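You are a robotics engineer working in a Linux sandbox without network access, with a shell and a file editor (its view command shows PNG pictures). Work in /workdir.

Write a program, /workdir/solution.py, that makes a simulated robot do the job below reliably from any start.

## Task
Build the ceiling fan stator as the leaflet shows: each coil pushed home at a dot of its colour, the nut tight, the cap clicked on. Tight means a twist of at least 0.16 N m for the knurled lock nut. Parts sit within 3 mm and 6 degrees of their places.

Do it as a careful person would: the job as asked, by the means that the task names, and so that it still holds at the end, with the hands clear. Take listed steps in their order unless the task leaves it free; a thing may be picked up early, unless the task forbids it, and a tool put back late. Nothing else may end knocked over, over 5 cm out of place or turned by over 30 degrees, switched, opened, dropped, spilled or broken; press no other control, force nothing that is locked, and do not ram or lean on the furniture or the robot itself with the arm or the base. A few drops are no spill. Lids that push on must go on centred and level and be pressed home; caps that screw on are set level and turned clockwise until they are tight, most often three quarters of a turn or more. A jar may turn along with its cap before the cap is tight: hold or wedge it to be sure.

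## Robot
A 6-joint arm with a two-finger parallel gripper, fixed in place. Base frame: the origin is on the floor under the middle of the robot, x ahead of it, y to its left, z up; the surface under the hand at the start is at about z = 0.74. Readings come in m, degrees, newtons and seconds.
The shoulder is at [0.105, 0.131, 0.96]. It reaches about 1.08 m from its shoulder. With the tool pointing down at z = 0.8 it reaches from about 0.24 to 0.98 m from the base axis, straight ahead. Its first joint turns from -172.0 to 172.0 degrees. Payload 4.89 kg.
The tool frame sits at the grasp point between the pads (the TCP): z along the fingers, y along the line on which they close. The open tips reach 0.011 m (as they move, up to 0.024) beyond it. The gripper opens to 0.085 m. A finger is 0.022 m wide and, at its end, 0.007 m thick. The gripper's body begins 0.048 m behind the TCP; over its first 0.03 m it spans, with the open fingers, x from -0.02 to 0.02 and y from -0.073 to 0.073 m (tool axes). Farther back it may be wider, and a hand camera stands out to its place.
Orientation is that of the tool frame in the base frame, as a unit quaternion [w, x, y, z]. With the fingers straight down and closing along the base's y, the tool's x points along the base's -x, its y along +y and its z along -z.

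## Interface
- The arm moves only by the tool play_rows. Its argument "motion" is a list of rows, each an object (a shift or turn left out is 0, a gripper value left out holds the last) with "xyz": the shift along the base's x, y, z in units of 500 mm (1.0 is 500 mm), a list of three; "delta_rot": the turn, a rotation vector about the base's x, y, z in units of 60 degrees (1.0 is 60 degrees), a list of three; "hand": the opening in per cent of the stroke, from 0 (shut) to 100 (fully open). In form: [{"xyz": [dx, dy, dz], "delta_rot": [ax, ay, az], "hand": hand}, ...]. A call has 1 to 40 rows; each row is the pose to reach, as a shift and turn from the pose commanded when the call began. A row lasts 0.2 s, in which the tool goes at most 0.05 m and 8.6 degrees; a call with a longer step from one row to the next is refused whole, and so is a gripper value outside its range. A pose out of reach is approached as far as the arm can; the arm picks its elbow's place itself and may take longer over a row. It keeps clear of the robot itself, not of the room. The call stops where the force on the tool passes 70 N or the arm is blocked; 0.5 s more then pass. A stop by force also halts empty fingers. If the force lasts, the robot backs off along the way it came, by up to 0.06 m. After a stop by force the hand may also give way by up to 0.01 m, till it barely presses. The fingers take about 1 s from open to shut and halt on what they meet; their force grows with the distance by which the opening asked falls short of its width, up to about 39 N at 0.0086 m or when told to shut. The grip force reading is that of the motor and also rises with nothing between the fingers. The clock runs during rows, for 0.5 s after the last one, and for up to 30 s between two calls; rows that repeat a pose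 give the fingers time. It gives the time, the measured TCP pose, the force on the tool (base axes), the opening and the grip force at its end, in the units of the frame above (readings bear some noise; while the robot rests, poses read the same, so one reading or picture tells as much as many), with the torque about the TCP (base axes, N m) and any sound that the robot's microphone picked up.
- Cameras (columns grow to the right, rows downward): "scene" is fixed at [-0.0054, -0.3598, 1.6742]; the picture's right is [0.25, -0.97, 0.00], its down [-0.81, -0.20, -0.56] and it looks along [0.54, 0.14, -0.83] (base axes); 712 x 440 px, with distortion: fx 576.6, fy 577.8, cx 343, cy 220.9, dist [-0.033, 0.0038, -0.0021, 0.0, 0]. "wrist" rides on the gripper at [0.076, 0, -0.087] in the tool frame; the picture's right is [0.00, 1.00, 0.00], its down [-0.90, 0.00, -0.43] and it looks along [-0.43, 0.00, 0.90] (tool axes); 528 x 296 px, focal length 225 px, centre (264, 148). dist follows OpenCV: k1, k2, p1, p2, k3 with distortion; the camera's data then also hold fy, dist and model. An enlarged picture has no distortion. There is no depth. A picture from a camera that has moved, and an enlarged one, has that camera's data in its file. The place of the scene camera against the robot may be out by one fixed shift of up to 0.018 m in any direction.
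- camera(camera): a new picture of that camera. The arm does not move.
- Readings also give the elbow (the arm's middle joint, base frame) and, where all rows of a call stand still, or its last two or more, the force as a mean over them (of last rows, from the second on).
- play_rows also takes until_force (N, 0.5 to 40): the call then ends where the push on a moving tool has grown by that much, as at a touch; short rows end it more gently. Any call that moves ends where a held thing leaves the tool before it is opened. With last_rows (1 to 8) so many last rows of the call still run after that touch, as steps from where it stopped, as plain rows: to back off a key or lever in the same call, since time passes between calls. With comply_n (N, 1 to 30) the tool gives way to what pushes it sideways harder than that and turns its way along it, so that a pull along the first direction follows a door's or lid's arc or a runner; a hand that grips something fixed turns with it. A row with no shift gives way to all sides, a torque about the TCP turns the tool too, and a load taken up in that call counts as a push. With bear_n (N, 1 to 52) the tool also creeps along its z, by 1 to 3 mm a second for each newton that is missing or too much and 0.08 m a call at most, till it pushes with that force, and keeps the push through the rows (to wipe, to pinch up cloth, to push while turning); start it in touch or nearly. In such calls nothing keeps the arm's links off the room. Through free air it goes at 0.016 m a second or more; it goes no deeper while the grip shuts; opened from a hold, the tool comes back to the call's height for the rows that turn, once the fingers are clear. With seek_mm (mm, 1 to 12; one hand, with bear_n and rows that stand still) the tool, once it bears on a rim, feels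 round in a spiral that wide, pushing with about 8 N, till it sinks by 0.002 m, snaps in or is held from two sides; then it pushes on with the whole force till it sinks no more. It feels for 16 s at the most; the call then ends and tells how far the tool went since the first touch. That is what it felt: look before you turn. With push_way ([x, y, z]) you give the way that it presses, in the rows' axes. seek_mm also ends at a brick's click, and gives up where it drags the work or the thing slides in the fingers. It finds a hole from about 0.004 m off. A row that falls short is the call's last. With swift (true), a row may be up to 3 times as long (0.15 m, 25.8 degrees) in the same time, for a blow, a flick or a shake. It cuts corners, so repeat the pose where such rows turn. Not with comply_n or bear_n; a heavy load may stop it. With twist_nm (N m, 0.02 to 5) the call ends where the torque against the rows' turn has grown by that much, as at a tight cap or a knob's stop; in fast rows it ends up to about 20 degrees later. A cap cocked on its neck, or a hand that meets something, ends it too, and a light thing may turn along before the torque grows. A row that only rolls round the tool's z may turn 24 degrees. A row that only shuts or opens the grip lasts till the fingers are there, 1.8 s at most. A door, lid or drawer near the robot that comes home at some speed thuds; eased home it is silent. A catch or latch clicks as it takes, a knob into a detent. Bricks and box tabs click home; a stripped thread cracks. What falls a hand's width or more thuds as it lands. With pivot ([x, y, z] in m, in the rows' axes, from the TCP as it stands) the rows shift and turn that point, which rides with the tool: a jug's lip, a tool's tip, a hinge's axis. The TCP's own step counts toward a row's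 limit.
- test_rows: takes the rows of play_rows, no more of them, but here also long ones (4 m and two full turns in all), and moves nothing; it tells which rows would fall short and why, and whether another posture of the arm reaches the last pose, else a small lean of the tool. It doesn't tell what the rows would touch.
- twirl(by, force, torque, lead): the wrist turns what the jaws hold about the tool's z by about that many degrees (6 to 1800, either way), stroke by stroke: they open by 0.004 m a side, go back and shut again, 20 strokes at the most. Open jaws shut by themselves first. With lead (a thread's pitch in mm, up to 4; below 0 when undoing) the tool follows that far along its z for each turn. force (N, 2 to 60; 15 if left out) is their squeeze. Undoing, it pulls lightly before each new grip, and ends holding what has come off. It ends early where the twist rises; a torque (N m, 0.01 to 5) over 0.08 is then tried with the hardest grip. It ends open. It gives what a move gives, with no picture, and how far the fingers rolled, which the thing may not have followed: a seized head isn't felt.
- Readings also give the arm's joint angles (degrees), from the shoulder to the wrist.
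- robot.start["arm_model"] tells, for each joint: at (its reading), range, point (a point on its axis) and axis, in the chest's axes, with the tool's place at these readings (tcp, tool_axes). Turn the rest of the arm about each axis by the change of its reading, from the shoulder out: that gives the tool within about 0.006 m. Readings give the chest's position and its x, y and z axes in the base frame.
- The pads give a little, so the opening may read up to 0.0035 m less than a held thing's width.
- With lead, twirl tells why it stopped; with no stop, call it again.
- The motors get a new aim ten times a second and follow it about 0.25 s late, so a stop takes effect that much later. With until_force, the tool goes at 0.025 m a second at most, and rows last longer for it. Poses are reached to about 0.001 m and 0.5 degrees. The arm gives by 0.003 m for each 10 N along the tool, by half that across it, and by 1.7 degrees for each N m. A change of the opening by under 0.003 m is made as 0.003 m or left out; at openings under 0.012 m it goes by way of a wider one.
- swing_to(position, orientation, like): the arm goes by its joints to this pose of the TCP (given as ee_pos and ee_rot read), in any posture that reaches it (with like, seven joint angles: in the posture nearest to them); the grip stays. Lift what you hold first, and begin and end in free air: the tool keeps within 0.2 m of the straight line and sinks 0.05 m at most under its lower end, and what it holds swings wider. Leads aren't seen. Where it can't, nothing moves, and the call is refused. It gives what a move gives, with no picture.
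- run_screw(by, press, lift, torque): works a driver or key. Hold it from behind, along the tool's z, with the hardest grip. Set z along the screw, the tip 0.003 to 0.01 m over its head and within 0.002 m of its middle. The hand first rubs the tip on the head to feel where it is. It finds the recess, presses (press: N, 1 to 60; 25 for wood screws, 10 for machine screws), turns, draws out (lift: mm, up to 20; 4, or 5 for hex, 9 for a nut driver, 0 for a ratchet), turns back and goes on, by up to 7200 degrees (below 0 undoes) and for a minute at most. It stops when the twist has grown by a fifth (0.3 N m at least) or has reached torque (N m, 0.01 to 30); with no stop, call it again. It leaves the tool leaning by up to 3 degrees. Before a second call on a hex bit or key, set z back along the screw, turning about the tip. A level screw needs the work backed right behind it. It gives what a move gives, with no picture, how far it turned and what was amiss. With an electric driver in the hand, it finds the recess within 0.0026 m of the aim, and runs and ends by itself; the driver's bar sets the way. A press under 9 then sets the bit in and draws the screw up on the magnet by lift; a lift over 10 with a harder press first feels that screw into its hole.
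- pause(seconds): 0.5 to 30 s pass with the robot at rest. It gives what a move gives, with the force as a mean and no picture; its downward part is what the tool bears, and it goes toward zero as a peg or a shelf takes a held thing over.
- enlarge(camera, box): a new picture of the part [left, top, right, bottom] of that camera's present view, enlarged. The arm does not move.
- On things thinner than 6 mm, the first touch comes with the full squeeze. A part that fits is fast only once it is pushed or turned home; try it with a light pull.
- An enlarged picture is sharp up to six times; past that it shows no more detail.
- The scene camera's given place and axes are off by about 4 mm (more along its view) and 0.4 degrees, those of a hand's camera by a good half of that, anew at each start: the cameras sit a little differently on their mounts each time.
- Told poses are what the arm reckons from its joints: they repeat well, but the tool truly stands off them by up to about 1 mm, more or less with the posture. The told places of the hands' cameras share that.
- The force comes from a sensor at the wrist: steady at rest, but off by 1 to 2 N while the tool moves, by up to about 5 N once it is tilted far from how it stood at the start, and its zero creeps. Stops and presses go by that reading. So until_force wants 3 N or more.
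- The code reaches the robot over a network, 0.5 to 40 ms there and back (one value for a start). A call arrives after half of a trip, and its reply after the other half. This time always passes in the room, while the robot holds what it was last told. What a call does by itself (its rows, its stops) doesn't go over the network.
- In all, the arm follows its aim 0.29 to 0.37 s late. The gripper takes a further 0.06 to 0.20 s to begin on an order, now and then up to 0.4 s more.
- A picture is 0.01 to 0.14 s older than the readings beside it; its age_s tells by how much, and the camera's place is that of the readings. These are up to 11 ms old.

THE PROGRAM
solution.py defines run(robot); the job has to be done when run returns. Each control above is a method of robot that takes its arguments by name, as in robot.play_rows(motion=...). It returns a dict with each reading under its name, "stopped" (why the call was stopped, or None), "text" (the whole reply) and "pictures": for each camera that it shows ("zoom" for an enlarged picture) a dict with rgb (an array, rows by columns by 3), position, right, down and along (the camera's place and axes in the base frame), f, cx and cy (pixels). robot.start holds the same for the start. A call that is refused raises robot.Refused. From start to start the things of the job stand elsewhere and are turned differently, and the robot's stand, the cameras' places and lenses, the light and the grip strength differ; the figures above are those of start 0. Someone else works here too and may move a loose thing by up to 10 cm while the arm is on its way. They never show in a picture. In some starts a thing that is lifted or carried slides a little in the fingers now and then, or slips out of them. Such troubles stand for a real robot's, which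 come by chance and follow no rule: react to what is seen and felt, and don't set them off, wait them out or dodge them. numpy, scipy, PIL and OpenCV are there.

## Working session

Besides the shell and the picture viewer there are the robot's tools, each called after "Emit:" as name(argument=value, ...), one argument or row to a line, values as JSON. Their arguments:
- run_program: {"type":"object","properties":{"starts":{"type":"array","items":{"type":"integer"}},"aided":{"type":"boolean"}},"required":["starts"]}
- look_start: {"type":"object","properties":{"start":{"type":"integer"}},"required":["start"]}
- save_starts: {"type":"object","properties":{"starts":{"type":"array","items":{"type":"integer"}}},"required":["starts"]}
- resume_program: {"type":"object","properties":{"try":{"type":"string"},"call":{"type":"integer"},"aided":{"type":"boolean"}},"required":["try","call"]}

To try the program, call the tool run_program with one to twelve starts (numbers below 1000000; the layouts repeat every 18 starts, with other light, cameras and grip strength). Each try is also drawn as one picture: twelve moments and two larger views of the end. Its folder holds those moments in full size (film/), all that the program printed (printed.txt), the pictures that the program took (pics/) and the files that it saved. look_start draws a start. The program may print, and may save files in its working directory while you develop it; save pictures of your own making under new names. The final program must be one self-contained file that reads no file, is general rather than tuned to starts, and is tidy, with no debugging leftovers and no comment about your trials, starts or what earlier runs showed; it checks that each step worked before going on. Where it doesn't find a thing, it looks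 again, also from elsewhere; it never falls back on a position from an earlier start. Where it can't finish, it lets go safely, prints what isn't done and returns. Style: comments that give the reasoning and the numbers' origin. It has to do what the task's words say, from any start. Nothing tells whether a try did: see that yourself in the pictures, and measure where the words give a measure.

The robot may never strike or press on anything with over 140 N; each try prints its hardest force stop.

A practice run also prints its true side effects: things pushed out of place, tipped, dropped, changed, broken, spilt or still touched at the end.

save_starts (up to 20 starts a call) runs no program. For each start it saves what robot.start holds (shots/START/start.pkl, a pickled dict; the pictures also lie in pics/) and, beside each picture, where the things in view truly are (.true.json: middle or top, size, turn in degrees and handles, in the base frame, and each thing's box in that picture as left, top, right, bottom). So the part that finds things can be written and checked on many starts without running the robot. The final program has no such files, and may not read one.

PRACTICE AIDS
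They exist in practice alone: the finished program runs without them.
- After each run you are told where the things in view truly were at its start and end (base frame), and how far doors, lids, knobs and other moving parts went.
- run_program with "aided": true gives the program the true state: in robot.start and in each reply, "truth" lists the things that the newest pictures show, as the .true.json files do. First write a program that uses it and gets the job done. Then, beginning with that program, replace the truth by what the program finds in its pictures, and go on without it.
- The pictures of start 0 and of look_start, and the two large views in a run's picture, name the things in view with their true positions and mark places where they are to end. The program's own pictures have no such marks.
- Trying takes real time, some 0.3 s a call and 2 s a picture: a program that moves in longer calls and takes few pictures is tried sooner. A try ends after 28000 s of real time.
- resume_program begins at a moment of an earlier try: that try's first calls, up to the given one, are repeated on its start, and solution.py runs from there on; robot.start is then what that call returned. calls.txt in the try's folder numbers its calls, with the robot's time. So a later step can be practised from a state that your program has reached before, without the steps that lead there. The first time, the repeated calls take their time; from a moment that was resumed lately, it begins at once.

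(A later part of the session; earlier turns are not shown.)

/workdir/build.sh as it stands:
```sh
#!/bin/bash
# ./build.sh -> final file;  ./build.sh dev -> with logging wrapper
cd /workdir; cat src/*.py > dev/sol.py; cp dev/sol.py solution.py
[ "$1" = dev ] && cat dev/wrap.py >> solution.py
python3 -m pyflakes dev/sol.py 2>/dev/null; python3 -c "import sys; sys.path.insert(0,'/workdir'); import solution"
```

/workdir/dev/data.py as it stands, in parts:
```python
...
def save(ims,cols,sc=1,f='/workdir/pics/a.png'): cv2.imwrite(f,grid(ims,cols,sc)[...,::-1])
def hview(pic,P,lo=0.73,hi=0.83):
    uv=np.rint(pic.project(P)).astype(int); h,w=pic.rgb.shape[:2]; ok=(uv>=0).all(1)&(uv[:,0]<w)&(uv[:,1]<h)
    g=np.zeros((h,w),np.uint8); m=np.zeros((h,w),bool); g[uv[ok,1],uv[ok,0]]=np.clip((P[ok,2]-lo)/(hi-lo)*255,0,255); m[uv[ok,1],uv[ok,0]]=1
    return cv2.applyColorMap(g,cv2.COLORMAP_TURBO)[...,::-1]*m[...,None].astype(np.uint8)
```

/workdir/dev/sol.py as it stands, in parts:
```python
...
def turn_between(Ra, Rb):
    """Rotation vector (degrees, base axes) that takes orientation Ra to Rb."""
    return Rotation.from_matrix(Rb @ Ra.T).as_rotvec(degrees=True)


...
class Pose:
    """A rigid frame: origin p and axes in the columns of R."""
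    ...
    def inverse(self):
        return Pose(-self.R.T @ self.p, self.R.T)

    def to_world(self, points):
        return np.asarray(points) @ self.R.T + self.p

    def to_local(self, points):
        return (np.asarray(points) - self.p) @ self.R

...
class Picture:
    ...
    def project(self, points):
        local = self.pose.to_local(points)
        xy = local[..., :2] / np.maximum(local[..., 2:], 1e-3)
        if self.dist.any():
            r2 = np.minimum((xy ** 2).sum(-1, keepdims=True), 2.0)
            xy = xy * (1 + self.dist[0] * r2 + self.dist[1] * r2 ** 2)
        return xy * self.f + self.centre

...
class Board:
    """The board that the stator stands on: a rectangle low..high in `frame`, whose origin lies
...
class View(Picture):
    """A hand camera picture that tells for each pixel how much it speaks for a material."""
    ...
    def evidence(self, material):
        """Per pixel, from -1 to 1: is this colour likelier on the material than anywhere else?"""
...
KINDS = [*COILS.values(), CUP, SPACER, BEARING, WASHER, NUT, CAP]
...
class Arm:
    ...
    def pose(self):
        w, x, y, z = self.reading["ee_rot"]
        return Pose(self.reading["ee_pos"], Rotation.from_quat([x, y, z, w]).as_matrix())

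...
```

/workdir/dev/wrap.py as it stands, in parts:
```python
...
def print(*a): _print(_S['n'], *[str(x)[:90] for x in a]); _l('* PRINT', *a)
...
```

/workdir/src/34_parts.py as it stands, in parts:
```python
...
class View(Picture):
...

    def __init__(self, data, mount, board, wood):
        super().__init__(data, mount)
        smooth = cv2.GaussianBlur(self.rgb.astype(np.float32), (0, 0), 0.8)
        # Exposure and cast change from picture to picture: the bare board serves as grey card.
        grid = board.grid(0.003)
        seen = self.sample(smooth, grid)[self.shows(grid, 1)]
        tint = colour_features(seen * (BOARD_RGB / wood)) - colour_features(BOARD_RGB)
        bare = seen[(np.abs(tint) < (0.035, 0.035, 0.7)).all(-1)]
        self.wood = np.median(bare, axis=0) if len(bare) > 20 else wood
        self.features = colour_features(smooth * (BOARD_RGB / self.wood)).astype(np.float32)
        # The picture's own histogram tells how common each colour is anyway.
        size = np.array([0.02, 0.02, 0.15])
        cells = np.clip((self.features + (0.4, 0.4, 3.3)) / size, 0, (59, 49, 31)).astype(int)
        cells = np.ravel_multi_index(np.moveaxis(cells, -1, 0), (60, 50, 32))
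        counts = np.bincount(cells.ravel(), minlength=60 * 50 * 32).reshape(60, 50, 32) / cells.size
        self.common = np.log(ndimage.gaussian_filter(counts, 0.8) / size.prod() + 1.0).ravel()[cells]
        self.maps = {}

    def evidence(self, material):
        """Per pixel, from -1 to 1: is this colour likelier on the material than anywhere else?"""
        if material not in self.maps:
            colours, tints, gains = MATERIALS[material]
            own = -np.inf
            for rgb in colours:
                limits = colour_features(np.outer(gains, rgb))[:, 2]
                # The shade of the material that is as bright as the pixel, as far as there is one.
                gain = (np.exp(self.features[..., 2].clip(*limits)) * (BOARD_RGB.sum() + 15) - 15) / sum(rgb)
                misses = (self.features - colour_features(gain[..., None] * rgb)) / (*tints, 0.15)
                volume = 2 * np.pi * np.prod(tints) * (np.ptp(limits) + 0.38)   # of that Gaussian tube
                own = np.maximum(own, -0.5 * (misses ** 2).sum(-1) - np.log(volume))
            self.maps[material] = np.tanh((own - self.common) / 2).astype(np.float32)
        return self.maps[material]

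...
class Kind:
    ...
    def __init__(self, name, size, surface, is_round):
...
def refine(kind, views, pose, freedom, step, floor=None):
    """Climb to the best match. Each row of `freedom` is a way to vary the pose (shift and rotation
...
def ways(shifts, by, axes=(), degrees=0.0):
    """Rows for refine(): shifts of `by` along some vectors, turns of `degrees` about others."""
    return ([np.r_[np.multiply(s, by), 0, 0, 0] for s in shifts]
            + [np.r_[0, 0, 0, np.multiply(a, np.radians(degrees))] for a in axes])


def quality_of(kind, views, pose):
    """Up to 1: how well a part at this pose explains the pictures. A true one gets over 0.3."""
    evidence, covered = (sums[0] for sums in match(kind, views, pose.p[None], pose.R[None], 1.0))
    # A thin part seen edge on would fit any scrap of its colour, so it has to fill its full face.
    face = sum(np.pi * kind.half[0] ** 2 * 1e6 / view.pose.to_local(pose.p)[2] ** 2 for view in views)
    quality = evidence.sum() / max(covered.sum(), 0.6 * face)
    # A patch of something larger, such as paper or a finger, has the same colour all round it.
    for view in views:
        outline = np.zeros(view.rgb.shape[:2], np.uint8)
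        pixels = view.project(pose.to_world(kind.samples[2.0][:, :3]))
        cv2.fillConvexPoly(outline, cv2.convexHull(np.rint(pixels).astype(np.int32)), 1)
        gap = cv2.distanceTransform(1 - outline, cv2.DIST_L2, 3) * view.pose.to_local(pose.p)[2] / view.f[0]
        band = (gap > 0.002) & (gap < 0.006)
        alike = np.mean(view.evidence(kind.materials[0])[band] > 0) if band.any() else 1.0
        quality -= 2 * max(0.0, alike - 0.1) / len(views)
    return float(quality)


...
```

```bash
cd /workdir && grep '^\* ' runs/013_start1/log.txt | cut -c1-230 | head -70; sed -n '/survey/,/examine/p' runs/013_start1/log.txt | head -40 | cut -c1-200
```

```text
* stator [593.6, -240.5, 815.6] 44.98 [-0.89, 0.07, -1.34, -2.21, 1.5, -0.72]
* survey 19.5s cloud 14626 board [-308.0, -124.0] [311.0, 165.0]
* examine red coil [0.749, -0.182, 0.766] tilt 0 yaw 91 q 0.53 rest 1 -> red coil [0.748, -0.183, 0.766] tilt 0 yaw 91 q 0.41 rest 1 [('red coil', [-0.9, -0.2, -0.1], -89.0, 0)] 0.9s
* pick red coil final True tilt -0 w 22.0 open 34.0 gap 10.6 then -4.558408269703729e-18 roll 64
* PRINT again: the fingers did not close on the red coil
* examine red coil [0.748, -0.183, 0.766] tilt 0 yaw 91 q 0.41 rest 1 -> None None 2.1s
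* examine red coil [0.684, -0.191, 0.766] tilt 0 yaw 91 q 0.54 rest 1 -> red coil [0.683, -0.192, 0.766] tilt 0 yaw 90 q 0.35 rest 1 [('red coil', [-0.6, -0.5, -0.1], -90.0, 0)] 1.1s
* pick red coil final False tilt -10 w 22.0 open 28.0 gap -0.6 then -9.999999999999998 roll -26
* load red coil [-3.0, -0.0, 4.8] pitch -5.4 [('red coil', [-0.4, -0.5, 0.2], -91.0, 0)]
* set_down [0.754, -0.203, 0.788] 0.0s
* examine red coil [0.75, -0.202, 0.766] tilt 0 yaw 75 q 1.00 rest 1 -> red coil [0.75, -0.202, 0.766] tilt 0 yaw 75 q 0.42 rest 1 [('red coil', [-0.6, -0.2, 0.1], -105.0, 0)] 1.1s
* pick red coil final False tilt -10 w 22.0 open 34.0 gap 6.6 then -9.999999999999996 roll 74
* load red coil [-5.4, 0.0, 7.0] pitch -3.2 [('red coil', [0.5, -0.2, 0.3], -104.0, 0)]
* set_down [0.742, -0.213, 0.784] 0.0s
* examine red coil [0.74, -0.213, 0.766] tilt 0 yaw 164 q 1.00 rest 1 -> red coil [0.739, -0.213, 0.766] tilt 0 yaw 164 q 0.40 rest 1 [('red coil', [-0.9, -0.2, 0.4], -16.0, 0)] 1.0s
* pick red coil final True tilt -0 w 22.0 open 34.0 gap 5.5 then 2.594221468481779e-16 roll -12
* load red coil [-9.4, -0.0, 11.5] pitch -3.7 [('red coil', [-1.1, -0.7, 0.6], -16.0, 0)]
* load red coil [-13.2, 0.0, 15.4] pitch -4.7 [('red coil', [0.4, 0.5, 0.1], -135.0, 0)]
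* PRINT again: the red coil slid in the fingers
* set_down [0.747, -0.201, 0.788] 0.0s
* examine red coil [0.75, -0.202, 0.763] tilt 0 yaw 165 q 1.00 rest 1 -> red coil [0.747, -0.201, 0.763] tilt 0 yaw 164 q 0.40 rest 1 [('red coil', [-0.3, 0.1, -3.0], -15.0, 0)] 1.1s
* pick red coil final True tilt -0 w 22.0 open 34.0 gap 3.9 then -3.311321644134222e-16 roll -11
* load red coil [-9.3, -0.0, 8.1] pitch -3.3 [('red coil', [-0.7, 0.3, -2.7], -15.0, 0)]
* load red coil [-28.2, 0.0, 24.6] pitch -22.8 [('red coil', [0.3, -0.2, -3.0], -135.0, 0)]
* PRINT again: the red coil slid in the fingers
* set_down [0.459, -0.189, 0.809] 0.0s
* examine red coil [0.463, -0.191, 0.763] tilt 0 yaw 158 q 1.00 rest 1 -> red coil [0.442, -0.182, 0.763] tilt 0 yaw 158 q 0.55 rest 1 [('red coil', [-0.5, 0.0, -2.8], -22.0, 0)] 1.1s
* pick red coil final True tilt -0 w 22.0 open 34.0 gap 6.2 then 8.073909346787065e-17 roll -21
* load red coil [-8.7, 0.0, 7.2] pitch -3.1 [('red coil', [-1.0, 0.4, -2.0], -22.0, 0)]
* load red coil [-36.2, -0.0, 29.2] pitch -35.7 [('red coil', [0.8, 0.4, -2.5], -135.0, 0)]
* PRINT again: the red coil slid in the fingers
* set_down [0.537, -0.116, 0.815] 0.1s
* examine red coil [0.537, -0.117, 0.763] tilt 0 yaw 138 q 1.00 rest 1 -> red coil [0.511, -0.13, 0.762] tilt 0 yaw -17 q 0.54 rest 1 [('red coil', [-0.2, -0.3, -0.5], -18.0, 90)] 1.1s
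* pick red coil final True tilt -0 w 22.0 open 34.0 gap 1.0 then 2.595380539322846e-16 roll -16
* PRINT again: the fingers did not close on the red coil
* examine red coil [0.511, -0.13, 0.762] tilt 0 yaw -17 q 0.54 rest 1 -> red coil [0.512, -0.13, 0.759] tilt 90 yaw 163 q 0.56 rest 1 [('red coil', [0.7, 0.9, -3.5], -17.0, 90)] 1.0s
* pick red coil final False tilt 10 w 22.0 open 34.0 gap 3.1 then 10.000000000000002 roll 80
* load red coil [-8.9, 0.0, 3.0] pitch 46.6 [('red coil', [0.3, 1.3, -2.9], -17.0, 90)]
* set_down [0.45, -0.204, 0.785] 0.3s
* examine red coil [0.732, -0.087, 0.766] tilt 0 yaw 150 q 0.56 rest 1 -> None None 2.5s
* examine red coil [0.732, -0.086, 0.766] tilt 0 yaw 150 q 0.47 rest 1 -> None None 2.6s
* examine red coil [0.732, -0.086, 0.766] tilt 0 yaw 151 q 0.46 rest 1 -> None None 2.6s
* examine red coil [0.732, -0.086, 0.766] tilt 0 yaw 151 q 0.47 rest 1 -> None None 2.7s
* examine red coil [0.732, -0.086, 0.766] tilt 0 yaw 150 q 0.48 rest 1 -> red coil [0.732, -0.087, 0.766] tilt 0 yaw 149 q 0.30 rest 1 [('red coil', [-0.4, -0.1, -0.1], -31.0, 0)] 1.1s
* pick red coil final False tilt -0 w 22.0 open 34.0 gap 6.6 then 8.00446246147585e-17 roll -78
* load red coil [-3.3, 0.0, 5.6] pitch -9.2 [('red coil', [0.2, -0.4, 0.6], -30.0, 0)]
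* set_down [0.58, -0.392, 0.784] 1.8s
* examine red coil [0.579, -0.393, 0.766] tilt 0 yaw 56 q 1.00 rest 1 -> red coil [0.579, -0.392, 0.766] tilt 0 yaw 56 q 0.44 rest 1 [('red coil', [-0.6, 0.8, 0.4], -124.0, 0)] 1.1s
* pick red coil final False tilt -0 w 22.0 open 34.0 gap 4.7 then 3.811987633073539e-18 roll -15
* load red coil [-2.6, 0.0, 6.2] pitch -9.6 [('red coil', [0.0, -0.2, 0.4], -123.0, 0)]
* set_down [0.58, -0.392, 0.784] 0.0s
* examine red coil [0.581, -0.392, 0.766] tilt 0 yaw 56 q 1.00 rest 1 -> red coil [0.581, -0.392, 0.766] tilt 0 yaw 57 q 0.46 rest 1 [('red coil', [-0.4, 0.4, 0.2], -124.0, 0)] 0.9s
* pick red coil final True tilt -0 w 22.0 open 34.0 gap 9.3 then 1.3633898705130058e-17 roll 75
* load red coil [-32.0, -0.0, 28.4] pitch -34.4 [('red coil', [-0.4, 0.0, 0.3], -124.0, 0)]
* load red coil [-33.3, -0.0, 30.3] pitch -34.5 [('red coil', [-0.3, -0.8, -0.1], -135.0, 0)]
* PRINT again: the red coil slid in the fingers
* set_down [0.728, -0.222, 0.786] 0.0s
* examine red coil [0.729, -0.224, 0.764] tilt 0 yaw 163 q 1.00 rest 1 -> red coil [0.728, -0.223, 0.764] tilt 0 yaw 162 q 0.49 rest 1 [('red coil', [-0.4, 0.3, -1.6], -17.0, 0)] 1.1s
* pick red coil final False tilt 28 w 22.0 open 34.0 gap 5.9 then 28.000000000000007 roll 88
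* load red coil [-3.6, -0.0, 6.1] pitch 20.3 [('red coil', [0.7, 0.5, -1.2], -17.0, 0)]
* set_down [0.742, -0.204, 0.782] 0.1s
* examine red coil [0.739, -0.212, 0.765] tilt 0 yaw 164 q 1.00 rest 1 -> red coil [0.739, -0.213, 0.765] tilt 0 yaw 163 q 0.44 rest 1 [('red coil', [0.1, 0.2, -1.2], -16.0, 0)] 1.1s
* pick red coil final True tilt -0 w 22.0 open 34.0 gap 4.5 then -7.968440863255064e-17 roll -12
* load red coil [-8.5, -0.0, 9.5] pitch -3.5 [('red coil', [0.1, -0.2, -1.2], -17.0, 0)]
* load red coil [-32.0, -0.0, 28.1] pitch -34.2 [('red coil', [-0.1, -0.7, -0.7], -135.0, 0)]
* PRINT again: the red coil slid in the fingers
* set_down [0.74, -0.212, 0.813] 0.0s
* examine red coil [0.739, -0.213, 0.763] tilt 0 yaw 164 q 1.00 rest 1 -> red coil [0.71, -0.201, 0.762] tilt 0 yaw 145 q 0.42 rest 1 [('red coil', [-0.5, 0.9, -3.6], -35.0, 0)] 1.1s
* pick red coil final False tilt -20 w 22.0 open 34.0 gap 5.0 then -19.999999999999996 roll -76
* load red coil [-1.3, -0.0, 0.3] pitch -3.4 [('red coil', [0.3, -0.9, -4.1], -35.0, 0)]
* survey 19.5s cloud 14626 board [-308.0, -124.0] [311.0, 165.0]
    bearing [0.471, -0.311, 0.757] tilt 0 yaw -0 q 0.64 rest 1
    blue coil [0.612, -0.085, 0.766] tilt 0 yaw 29 q 0.50 rest 1
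    blue coil [0.885, -0.056, 0.756] tilt 77 yaw 176 q 0.46 rest 0
    blue coil [0.753, -0.01, 0.766] tilt 0 yaw 136 q 0.43 rest 1
    blue coil [0.668, 0.093, 0.754] tilt 0 yaw 73 q 0.37 rest 1
    cap [0.309, -0.362, 0.761] tilt 0 yaw 0 q 0.56 rest 1
    joint cup [0.484, -0.484, 0.757] tilt 0 yaw -99 q 0.77 rest 1
    nut [0.403, -0.276, 0.758] tilt 0 yaw -119 q 0.35 rest 1
    red coil [0.749, -0.182, 0.766] tilt 0 yaw 91 q 0.53 rest 1
    red coil [0.8, -0.133, 0.766] tilt 0 yaw 136 q 0.52 rest 1
    red coil [0.732, -0.086, 0.766] tilt 0 yaw 151 q 0.51 rest 1
    red coil [0.655, 0.036, 0.766] tilt 0 yaw 143 q 0.49 rest 1
    spacer [0.451, -0.377, 0.762] tilt 0 yaw -160 q 0.57 rest 1
    washer [0.396, -0.416, 0.753] tilt 0 yaw -0 q 0.80 rest 1
    washer [0.786, -0.13, 0.776] tilt 90 yaw 41 q 0.20 rest 1
    yellow coil [0.717, -0.13, 0.766] tilt 0 yaw 45 q 0.68 rest 1
    yellow coil [0.796, -0.053, 0.766] tilt 0 yaw 46 q 0.59 rest 1
    yellow coil [0.709, -0.022, 0.766] tilt 0 yaw -4 q 0.55 rest 1
    yellow coil [0.676, -0.087, 0.766] tilt 0 yaw 136 q 0.55 rest 1
#40 64.4 play_ 6  [0.767, -0.1573, 0.9326] [0.0, 0.1, 0.5] 0.02 0.0853 0.0 
#41 enlarge
#42 65.9 play_ 4  [0.7668, -0.2076, 0.9327] [0.2, 0.0, -0.3] 0.01 0.0853 0.0 
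#43 enlarge
#44 67.5 play_ 5  [0.7665, -0.3227, 0.9319] [-0.1, -0.1, 0.4] 0.01 0.0853 0.0 
#45 enlarge
* examine red coil [0.749, -0.182, 0.766] tilt 0 yaw 91 q 0.53 rest 1 -> red coil [0.748, -0.183, 0.766] tilt 0 yaw 91 q 0.41 rest 1 [('red coil', [-0.9, -0.2, -0.1], -89.0, 0)] 0.9s
```

View /workdir/runs/013_start1/film.png

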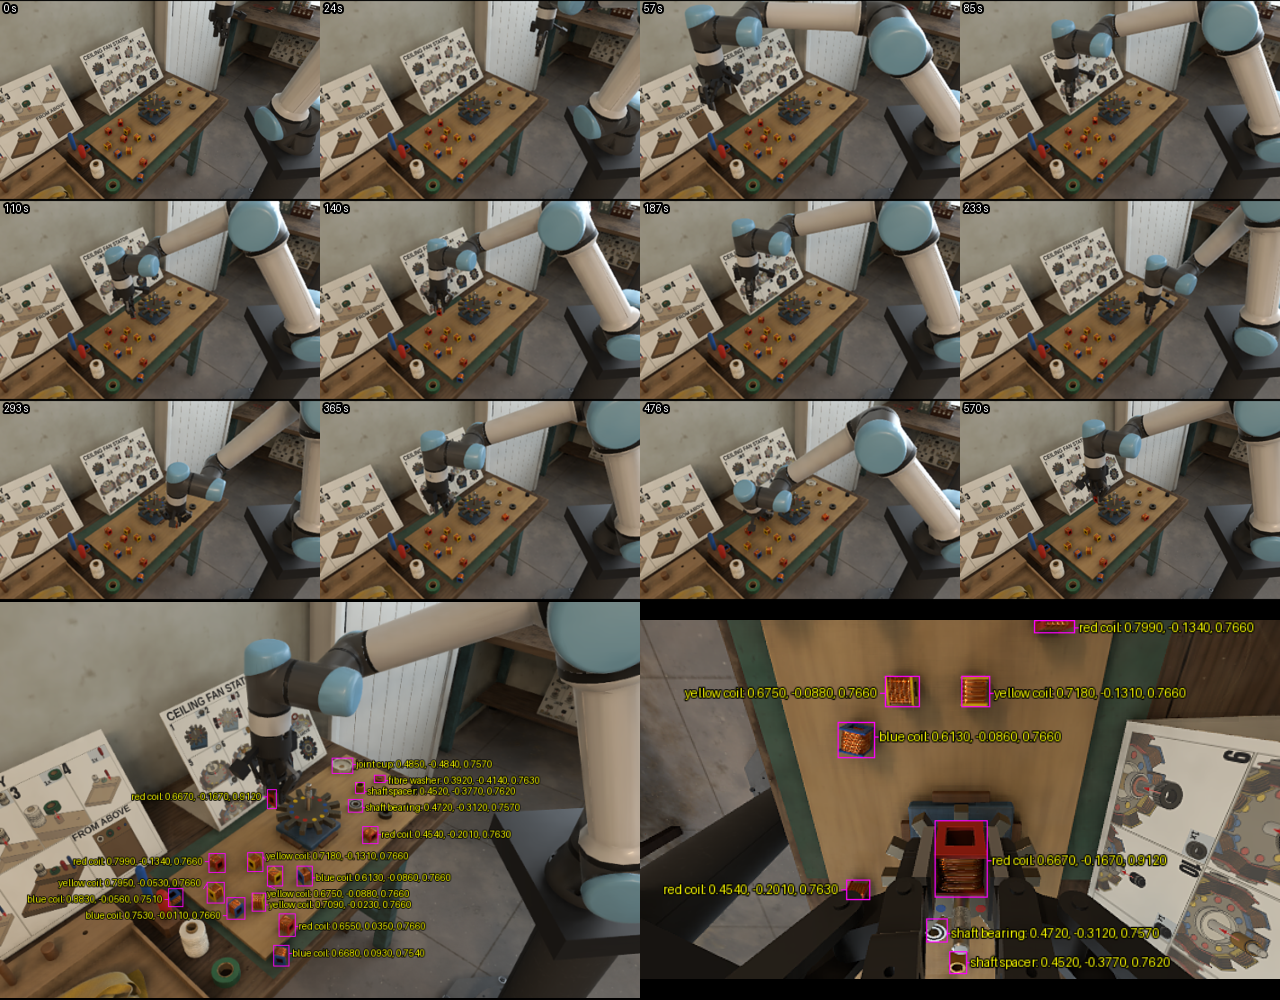

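```bash
cd /workdir && cat dev/t_near.py | head -60; cat dev/data.py; sed -n '46,75p' runs/013_start1/log.txt | cut -c1-220; grep -n -A14 '^#4[5-9] ' runs/013_start1/log.txt | cut -c1-200 | head -30
```

```text
import sys,time; sys.path.insert(0,'/workdir/dev')
from sol import *; from data import *
def draw(view,part,k=2):
    u,v=np.rint(view.project(part.pose.p)).astype(int)
    im=cv2.resize(cv2.copyMakeBorder(view.rgb,70,70,70,70,0)[v+20:v+120,u+20:u+120],None,fx=k,fy=k,interpolation=cv2.INTER_CUBIC)
    h=part.kind.half
    if part.kind.is_round:
        a=np.linspace(0,2*np.pi,40); L=[np.c_[h[0]*np.cos(a),h[0]*np.sin(a),np.full(40,z)] for z in (h[2],-h[2])]
    else: L=[np.array([[x,-1,-1],[x,1,-1],[x,1,1],[x,-1,1],[x,-1,-1]])*h for x in (1,-1)]
    for l in L:
        q=(view.project(part.pose.to_world(l))-[u-50,v-50]+.5)*k-.5
        cv2.polylines(im,[np.rint(q*16).astype(np.int32)],False,(0,255,0) if part.resting else (255,0,255),1,cv2.LINE_AA,4)
    return im
NAMES={'joint cup':CUP,'shaft spacer':SPACER,'shaft bearing':BEARING,'fibre washer':WASHER,'knurled lock nut':NUT,**{k.name:k for k in COILS.values()}}
if __name__=='__main__':
  ims=[]
  for s in (1,2,5,15,16,11,54):
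    d=get(s); c=d['c'].copy(); c[2]=.8157; board=Board(c,45,[-.31,-.125],[.31,.165]); L=d['log']
    for i,(tag,p,*_) in enumerate(L):
        if isinstance(tag,tuple) and L[i-1][0]==tag:
            t0=time.time(); views=[View(L[j][1],d['mount'],board,np.array([140,100,60.])) for j in (i-1,i)]
            t=[t for t in d['truth'] if tuple(t['centre'])==tag[2]][0]; kind=NAMES[t['name']]; X=np.array(t['centre'])
            B=find_blobs(kind,views,board,X,.1)
            if not len(B): print(s,t['name'],'no blob'); continue
            g=B[np.linalg.norm((B-X)[:,:2],axis=1).argmin()]
            part=fit_part(kind,views,g,board,True); R=part.pose.R
            print(s,'%-16s'%t['name'],len(B),np.round((g-X)[:2]*1000),np.round((part.pose.p-X)*1000,1),'tilt %3.0f/%3d'%(np.degrees(np.arccos(min(1,abs(R[2,2])))),t['tilt']),'' if kind.is_round else 'yaw %.1f'%((heading_of(R[:,0])-t['yaw']+90)%180-90),'q %.2f'%part.quality,part.resting,'%.1fs'%(time.time()-t0))
            ims.append(draw(views[0],part,1.5))
  save(ims,9)
import pickle,glob,numpy as np,cv2
def get(s):
    f=sorted(glob.glob(f'/workdir/runs/*_start{s}/data.pkl'))[-1]
    return pickle.load(open(f,'rb'))
def grid(ims,cols,sc=1):
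    ims=[cv2.resize(np.ascontiguousarray(i if i.ndim==3 else np.dstack([i]*3)),None,fx=sc,fy=sc,interpolation=cv2.INTER_AREA if sc<1 else cv2.INTER_NEAREST) for i in ims]
    h=max(i.shape[0] for i in ims); w=max(i.shape[1] for i in ims)
    ims=[cv2.copyMakeBorder(i,0,h-i.shape[0],0,w-i.shape[1],0) for i in ims]
    while len(ims)%cols: ims.append(np.zeros_like(ims[0]))
    return np.vstack([np.hstack(ims[i:i+cols]) for i in range(0,len(ims),cols)])
def save(ims,cols,sc=1,f='/workdir/pics/a.png'): cv2.imwrite(f,grid(ims,cols,sc)[...,::-1])
def hview(pic,P,lo=0.73,hi=0.83):
    uv=np.rint(pic.project(P)).astype(int); h,w=pic.rgb.shape[:2]; ok=(uv>=0).all(1)&(uv[:,0]<w)&(uv[:,1]<h)
    g=np.zeros((h,w),np.uint8); m=np.zeros((h,w),bool); g[uv[ok,1],uv[ok,0]]=np.clip((P[ok,2]-lo)/(hi-lo)*255,0,255); m[uv[ok,1],uv[ok,0]]=1
    return cv2.applyColorMap(g,cv2.COLORMAP_TURBO)[...,::-1]*m[...,None].astype(np.uint8)
    blue coil [0.668, 0.093, 0.754] tilt 0 yaw 73 q 0.37 rest 1
    cap [0.309, -0.362, 0.761] tilt 0 yaw 0 q 0.56 rest 1
    joint cup [0.484, -0.484, 0.757] tilt 0 yaw -99 q 0.77 rest 1
    nut [0.403, -0.276, 0.758] tilt 0 yaw -119 q 0.35 rest 1
    red coil [0.749, -0.182, 0.766] tilt 0 yaw 91 q 0.53 rest 1
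    red coil [0.8, -0.133, 0.766] tilt 0 yaw 136 q 0.52 rest 1
    red coil [0.732, -0.086, 0.766] tilt 0 yaw 151 q 0.51 rest 1
    red coil [0.655, 0.036, 0.766] tilt 0 yaw 143 q 0.49 rest 1
    spacer [0.451, -0.377, 0.762] tilt 0 yaw -160 q 0.57 rest 1
    washer [0.396, -0.416, 0.753] tilt 0 yaw -0 q 0.80 rest 1
    washer [0.786, -0.13, 0.776] tilt 90 yaw 41 q 0.20 rest 1
    yellow coil [0.717, -0.13, 0.766] tilt 0 yaw 45 q 0.68 rest 1
    yellow coil [0.796, -0.053, 0.766] tilt 0 yaw 46 q 0.59 rest 1
    yellow coil [0.709, -0.022, 0.766] tilt 0 yaw -4 q 0.55 rest 1
    yellow coil [0.676, -0.087, 0.766] tilt 0 yaw 136 q 0.55 rest 1
#40 64.4 play_ 6  [0.767, -0.1573, 0.9326] [0.0, 0.1, 0.5] 0.02 0.0853 0.0 
#41 enlarge
#42 65.9 play_ 4  [0.7668, -0.2076, 0.9327] [0.2, 0.0, -0.3] 0.01 0.0853 0.0 
#43 enlarge
#44 67.5 play_ 5  [0.7665, -0.3227, 0.9319] [-0.1, -0.1, 0.4] 0.01 0.0853 0.0 
#45 enlarge
* examine red coil [0.749, -0.182, 0.766] tilt 0 yaw 91 q 0.53 rest 1 -> red coil [0.748, -0.183, 0.766] tilt 0 yaw 91 q 0.41 rest 1 [('red coil', [-0.9, -0.2, -0.1], -89.0, 0)] 0.9s
* pick red coil final True tilt -0 w 22.0 open 34.0 gap 10.6 then -4.558408269703729e-18 roll 64
#46 71.6 play_ 13  [0.7477, -0.1837, 0.9257] [0.1, -0.9, 0.5] 0.0 0.0343 0.1 
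#47 73.4 play_ 6  [0.7484, -0.1839, 0.8189] [0.5, -0.7, 0.3] 0.01 0.0343 0.1 
#48 75.5 play_ 7 {'until_force': 5} [0.7484, -0.1829, 0.784] [0.1, -0.4, 0.5] 0.02 0.0343 0.2 
#49 76.9 play_ 1  [0.7484, -0.183, 0.784] [0.3, -0.3, 0.3] 0.03 0.0 21.9 
#50 78.3 play_ 1  [0.7484, -0.183, 0.784] [0.1, -0.4, 0.7] 0.03 0.0341 0.2 
#51 79.5 play_ 3  [0.7482, -0.1837, 0.8197] [0.1, -0.2, 0.1] 0.0 0.0341 0.1 
* PRINT again: the fingers did not close on the red coil
66:#45 enlarge
67-* examine red coil [0.749, -0.182, 0.766] tilt 0 yaw 91 q 0.53 rest 1 -> red coil [0.748, -0.183, 0.766] tilt 0 yaw 91 q 0.41 rest 1 [('red coil', [-0.9, -0.2, -0.1], -89.0, 0)] 0.9s
68-* pick red coil final True tilt -0 w 22.0 open 34.0 gap 10.6 then -4.558408269703729e-18 roll 64
69:#46 71.6 play_ 13  [0.7477, -0.1837, 0.9257] [0.1, -0.9, 0.5] 0.0 0.0343 0.1 
70:#47 73.4 play_ 6  [0.7484, -0.1839, 0.8189] [0.5, -0.7, 0.3] 0.01 0.0343 0.1 
71:#48 75.5 play_ 7 {'until_force': 5} [0.7484, -0.1829, 0.784] [0.1, -0.4, 0.5] 0.02 0.0343 0.2 
72:#49 76.9 play_ 1  [0.7484, -0.183, 0.784] [0.3, -0.3, 0.3] 0.03 0.0 21.9 
73-#50 78.3 play_ 1  [0.7484, -0.183, 0.784] [0.1, -0.4, 0.7] 0.03 0.0341 0.2 
74-#51 79.5 play_ 3  [0.7482, -0.1837, 0.8197] [0.1, -0.2, 0.1] 0.0 0.0341 0.1 
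75-* PRINT again: the fingers did not close on the red coil
76-#52 81.7 play_ 8  [0.7478, -0.1836, 0.9249] [0.5, -0.1, 0.0] 0.0 0.0341 0.2 
77-#53 85.0 play_ 13  [0.7656, -0.1583, 0.9321] [0.2, -0.2, 0.5] 0.01 0.0853 0.1 
78-#54 enlarge
79-#55 86.4 play_ 4  [0.7657, -0.209, 0.9323] [0.2, 0.4, 0.0] 0.01 0.0853 0.0 
80-#56 enlarge
81-#57 88.1 play_ 5  [0.7652, -0.324, 0.9322] [0.1, -0.3, 0.3] 0.01 0.0853 0.0 
82-#58 enlarge
83-#59 91.7 play_ 11  [0.7745, -0.1687, 1.0203] [-0.3, 0.1, -0.5] 0.01 0.0853 0.0 
84-#60 enlarge
85-#61 93.2 play_ 4  [0.7197, -0.1935, 1.0198] [0.1, -0.1, 0.5] 0.01 0.0853 0.1 
86-#62 enlarge
```

```bash
cd /workdir && cat > dev/rec.py <<'E'
import sys; sys.path.insert(0,'/workdir/dev')
import pickle, glob
from sol import *; from data import *
KN={k.name:k for k in KINDS}
def load(run):
    R=pickle.load(open(glob.glob(f'/workdir/runs/{run}/rec.pkl')[0],'rb'))
    sv=[r for r in R if r[0]=='survey']
    if not sv: return R,None,None,None
    _,_,cloud,core,phase,mount,hd,low,high,wood=sv[0]
    return R,Board(core,hd,low,high),mount,wood
def outline(im,view,kind,pose,col,k=1,off=(0,0)):
    h=kind.half
    if kind.is_round:
        a=np.linspace(0,2*np.pi,40); L=[np.c_[h[0]*np.cos(a),h[0]*np.sin(a),np.full(40,z)] for z in (h[2],-h[2])]
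    else: L=[np.array([[x,-1,-1],[x,1,-1],[x,1,1],[x,-1,1],[x,-1,-1]])*h for x in (1,-1)]
    for l in L:
        q=(view.project(pose.to_world(l))-off+.5)*k-.5
        cv2.polylines(im,[np.rint(q*16).astype(np.int32)],False,col,1,cv2.LINE_AA,4)
    return im
def loads(run):
    R,board,mount,wood=load(run); out=[]
    for i,r in enumerate(R):
        if r[0]=='load':
            pic=[x for x in R[:i] if x[0]=='pic'][-1]
            out.append((r[1],KN[r[2]],Pose(*r[3]),Pose(*r[4]),Pose(*r[5]),View(pic[2],mount,board,wood),pic[3]))
    return out
E
cat > /tmp/a.py <<'E'
import sys; sys.path.insert(0,'/workdir/dev')
from rec import *
ims=[]
for run,sel in (('013_start1',(0,2,3,5)),('013_start2',(0,1,2,3))):
    L=loads(run)
    for i in sel:
        n,kind,tool,exp,fit,view,truth=L[i]
        im=view.rgb.copy(); outline(im,view,kind,tool*exp,(0,255,0)); outline(im,view,kind,tool*fit,(255,0,255))
        ims.append(im[:,114:414]); print(n,view.wood)
        if i in (2,3):
            ims.append(np.dstack([(view.evidence(m)*127+128).astype(np.uint8) for m in ('red','copper','copper')])[:,114:414])
save(ims,4)
E
python3 /tmp/a.py
```

```text
73 [118.26785  86.66919  50.66898]
113 [126.68561  93.84898  55.85425]
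118 [124.81499  92.73391  55.11592]
140 [113.94266   84.64284   49.785946]
49 [96.87016  71.17147  43.571053]
54 [114.061386  84.58063   51.65566 ]
97 [90.38272 66.54448 41.02646]
114 [97.34308 71.35127 43.54889]
```

View /workdir/pics/a.png

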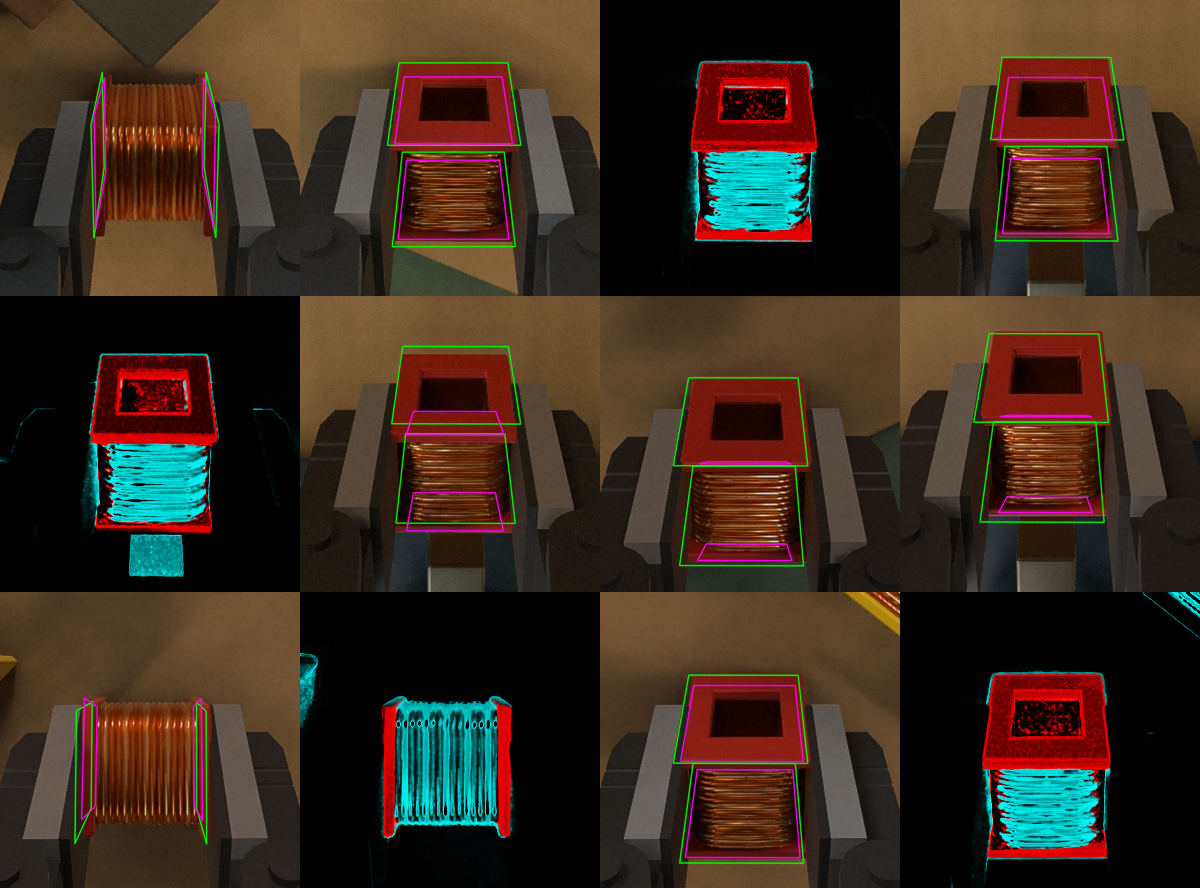

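```bash
cd /workdir && cat > /tmp/a.py <<'E'
import sys; sys.path.insert(0,'/workdir/dev')
from rec import *
R,board,mount,wood=load('013_start1')
ims=[]
ex=[i for i,r in enumerate(R) if r[0]=='examine']
for j in (3,9,14,15):
    i=ex[j]; r=R[i]
    pics=[x for x in R[:i] if x[0]=='pic']
    pics=pics[-3:] if r[4] else pics[-5:-2]
    v=[View(p[2],mount,board,wood) for p in pics]
    print(j,r[1],r[3],r[4] and r[4][2])
    ims+= [v[0].rgb, hview(v[0],r[5],0.74,0.80), v[2].rgb]
save(ims,3,0.8)
E
python3 /tmp/a.py
```

```text
3 88 [ 0.75038677 -0.20213998  0.76618479] 0.4150516390800476
9 212 [ 0.73186175 -0.08682596  0.76586831] None
14 268 [ 0.57949836 -0.39278332  0.76646412] 0.43942537903785706
15 287 [ 0.58091066 -0.3921651   0.76626368] 0.4603540003299713
```

View /workdir/pics/a.png

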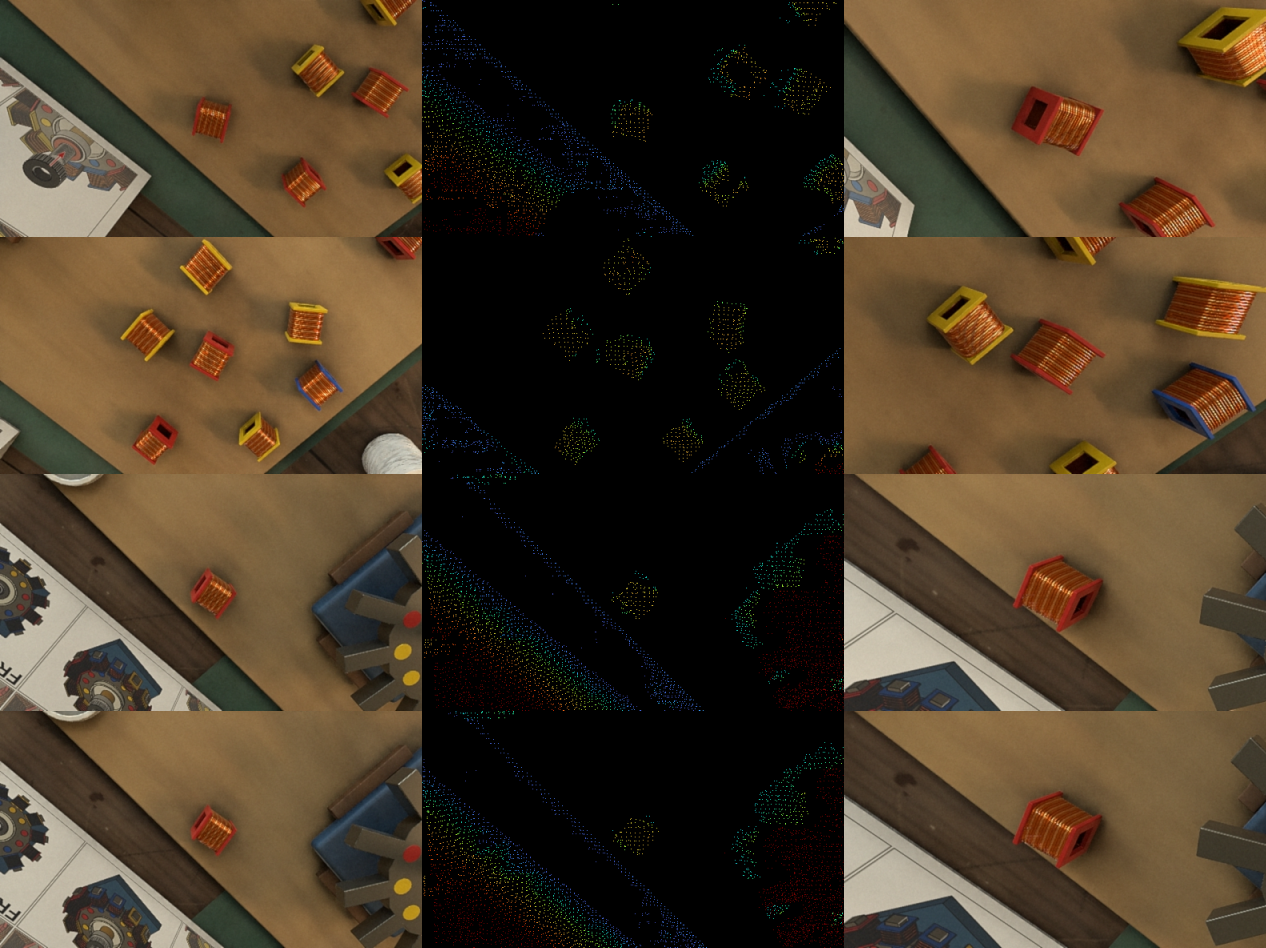

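```bash
cd /workdir && python3 - <<'E'
import re
p='src/34_parts.py'; s=open(p).read()
s=s.replace('''    def __init__(self, data, mount, board, wood):
        super().__init__(data, mount)''','''    def __init__(self, data, mount, board, wood, parts):
        super().__init__(data, mount)''')
s=s.replace('''        # The picture's own histogram tells how common each colour is anyway.
''','''        # The picture's histogram, with the known parts left out, tells how common each colour is anyway.
        rest = np.ones(self.rgb.shape[:2], bool)
        for part in parts:
            rest &= self.gap_to(part.kind, part.pose) > 0.003
''')
s=s.replace('''        counts = np.bincount(cells.ravel(), minlength=60 * 50 * 32).reshape(60, 50, 32) / cells.size
''','''        counts = np.bincount(cells[rest], minlength=60 * 50 * 32).reshape(60, 50, 32) / max(1, rest.sum())
''')
s=s.replace('''    def evidence(self, material):''','''    def gap_to(self, kind, pose):
        """Per pixel: how far it lies outside the outline of a part at this pose, in metres."""
        outside = np.ones(self.rgb.shape[:2], np.uint8)
        pixels = self.project(pose.to_world(kind.samples[2.0][:, :3])).clip(-5000, 5000)
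        cv2.fillConvexPoly(outside, cv2.convexHull(np.rint(pixels).astype(np.int32)), 0)
        if outside.all():
            return outside * np.inf
        return cv2.distanceTransform(outside, cv2.DIST_L2, 3) * self.pose.to_local(pose.p)[2] / self.f[0]

    def evidence(self, material):''')
s=s.replace('''        outline = np.zeros(view.rgb.shape[:2], np.uint8)
        pixels = view.project(pose.to_world(kind.samples[2.0][:, :3]))
        cv2.fillConvexPoly(outline, cv2.convexHull(np.rint(pixels).astype(np.int32)), 1)
        gap = cv2.distanceTransform(1 - outline, cv2.DIST_L2, 3) * view.pose.to_local(pose.p)[2] / view.f[0]
''','''        gap = view.gap_to(kind, pose)
''')
open(p,'w').write(s)
E
./build.sh dev; sed -i 's/View(pic\[2\],mount,board,wood)/View(pic[2],mount,board,wood,[Part(KN[r[2]],Pose(*r[3])*Pose(*r[4]),1,True)])/' dev/rec.py
cat > /tmp/a.py <<'E'
import sys; sys.path.insert(0,'/workdir/dev')
from rec import *
ims=[]
for run in ('013_start1','013_start2'):
    for n,kind,tool,exp,fit,view,truth in loads(run):
        pose=tool*exp
        for shift, degrees, step in ((0.004, 12, 2.0), (0.0007, 2, 1.0)):
            pose = refine(kind, [view], pose, ways(tool.R.T[::2], shift, tool.R.T[1:2], degrees), step)[1]
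        T=min(truth,key=lambda t:np.linalg.norm(np.array(t['centre'])-pose.p))
        print(n,np.round((tool.inverse()*pose).p*1000-exp.p*1000,1),'vs truth',np.round(tool.R.T@(pose.p-T['centre'])*1000,1),'pitch %.1f'%turn_between(exp.R,(tool.inverse()*pose).R)[1],T['tilt'],'q %.2f'%quality_of(kind,[view],pose))
        im=view.rgb.copy(); outline(im,view,kind,tool*exp,(0,255,0)); outline(im,view,kind,pose,(255,0,255)); ims.append(im[20:280,144:384])
save(ims[:20],5)
E
python3 /tmp/a.py
```

```text
73 [-2.6 -0.   4.5] vs truth [-2.2 -0.5  4.4] pitch -5.0 0 q 0.67
93 [-2.   0.   3.9] vs truth [-2.1  0.5  3.6] pitch -0.2 0 q 0.61
113 [-3.3 -0.   5.3] vs truth [-2.4 -1.   4.8] pitch 0.8 0 q 0.67
118 [-4.1  0.   5.7] vs truth [-3.5 -0.1  5.7] pitch 0.5 0 q 0.61
135 [-3.1 -0.   1.6] vs truth [-2.4  0.1  4.3] pitch 0.6 0 q 0.67
140 [-3.5  0.   1.9] vs truth [-3.5  0.4  5. ] pitch 0.6 0 q 0.58
158 [-3.6 -0.   2.4] vs truth [-2.5  0.   4.5] pitch 0.8 0 q 0.62
163 [-5.1  0.   4.3] vs truth [-4.2  0.4  6.8] pitch 0.7 0 q 0.59
194 [-3.1  0.   0.8] vs truth [-1.3 -0.   3.5] pitch 12.0 90 q 0.36
253 [-2.9  0.   5.1] vs truth [-2.6 -0.4  4.6] pitch -9.1 0 q 0.41
273 [-2.3  0.   5.7] vs truth [-2.4 -0.1  5.4] pitch -9.1 0 q 0.58
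292 [-3.  0.  5.] vs truth [-3.2 -0.4  4.8] pitch 0.9 0 q 0.66
297 [-3.3 -0.   5.5] vs truth [-4.   0.3  5.7] pitch 0.8 0 q 0.62
314 [-2.8 -0.   3.9] vs truth [-1.6  0.5  4.7] pitch 15.8 0 q 0.33
334 [-2.4 -0.   3. ] vs truth [-2.5 -0.1  4.2] pitch 0.8 0 q 0.66
338 [-2.5  0.   2.9] vs truth [-3.1  0.4  3.7] pitch 0.5 0 q 0.58
356 [-0.7 -0.  -0.3] vs truth [-1.6 -0.7  3.8] pitch -3.2 0 q 0.57
375 [-2.8  0.  -0.1] vs truth [-2.9  0.4  3.9] pitch 0.7 0 q 0.62
380 [-4.4  0.   1.9] vs truth [-3.9  0.3  6.3] pitch 0.9 0 q 0.62
49 [-3.1 -0.   4.3] vs truth [-2.5  0.6  2.7] pitch 0.5 0 q 0.63
54 [-2.9  0.   5. ] vs truth [-2.1  0.4  2.9] pitch 0.4 0 q 0.61
97 [-7.1  0.   8. ] vs truth [-6.1  0.1  6.3] pitch -17.9 0 q 0.22
114 [-3.1 -0.   4.6] vs truth [-3.3  1.1  3.1] pitch 0.4 0 q 0.63
119 [-2.9  0.   4.8] vs truth [-1.7  0.4  2.7] pitch 0.4 0 q 0.62
136 [-3.   0.   1.5] vs truth [-4.4 -0.2  3.5] pitch 0.8 0 q 0.68
141 [-2.7  0.   0.9] vs truth [-1.6  0.5  2.6] pitch 0.1 0 q 0.63
159 [-2.6 -0.   2.5] vs truth [-4.  -0.7  3.5] pitch 0.1 0 q 0.69
178 [-3.5  0.   3. ] vs truth [-4.6 -0.7  3.9] pitch 0.7 0 q 0.68
183 [-1.5  0.   1.2] vs truth [-1.3  0.9  2. ] pitch 0.4 0 q 0.65
201 [-3.9  0.   2.6] vs truth [-5.1 -0.1  4.1] pitch 0.7 0 q 0.66
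206 [-2.6  0.   0.9] vs truth [-1.8  0.3  2.7] pitch 0.2 0 q 0.59
224 [-4.9 -0.   4.2] vs truth [-4.3  1.5  5.8] pitch -10.1 0 q 0.49
243 [-3.  -0.   2.2] vs truth [-4.4 -0.4  4. ] pitch 0.6 0 q 0.65
248 [-1.9  0.   0.3] vs truth [-2.1  0.3  1.8] pitch 0.1 0 q 0.63
266 [-1.3  0.   1.4] vs truth [-3.1 -0.5  2.1] pitch -2.4 0 q 0.41
285 [-2.4  0.   2.6] vs truth [-3.8 -0.1  3.3] pitch 0.8 0 q 0.68
290 [-1.7  0.   2.2] vs truth [-2.   0.3  3.1] pitch 0.1 0 q 0.58
```

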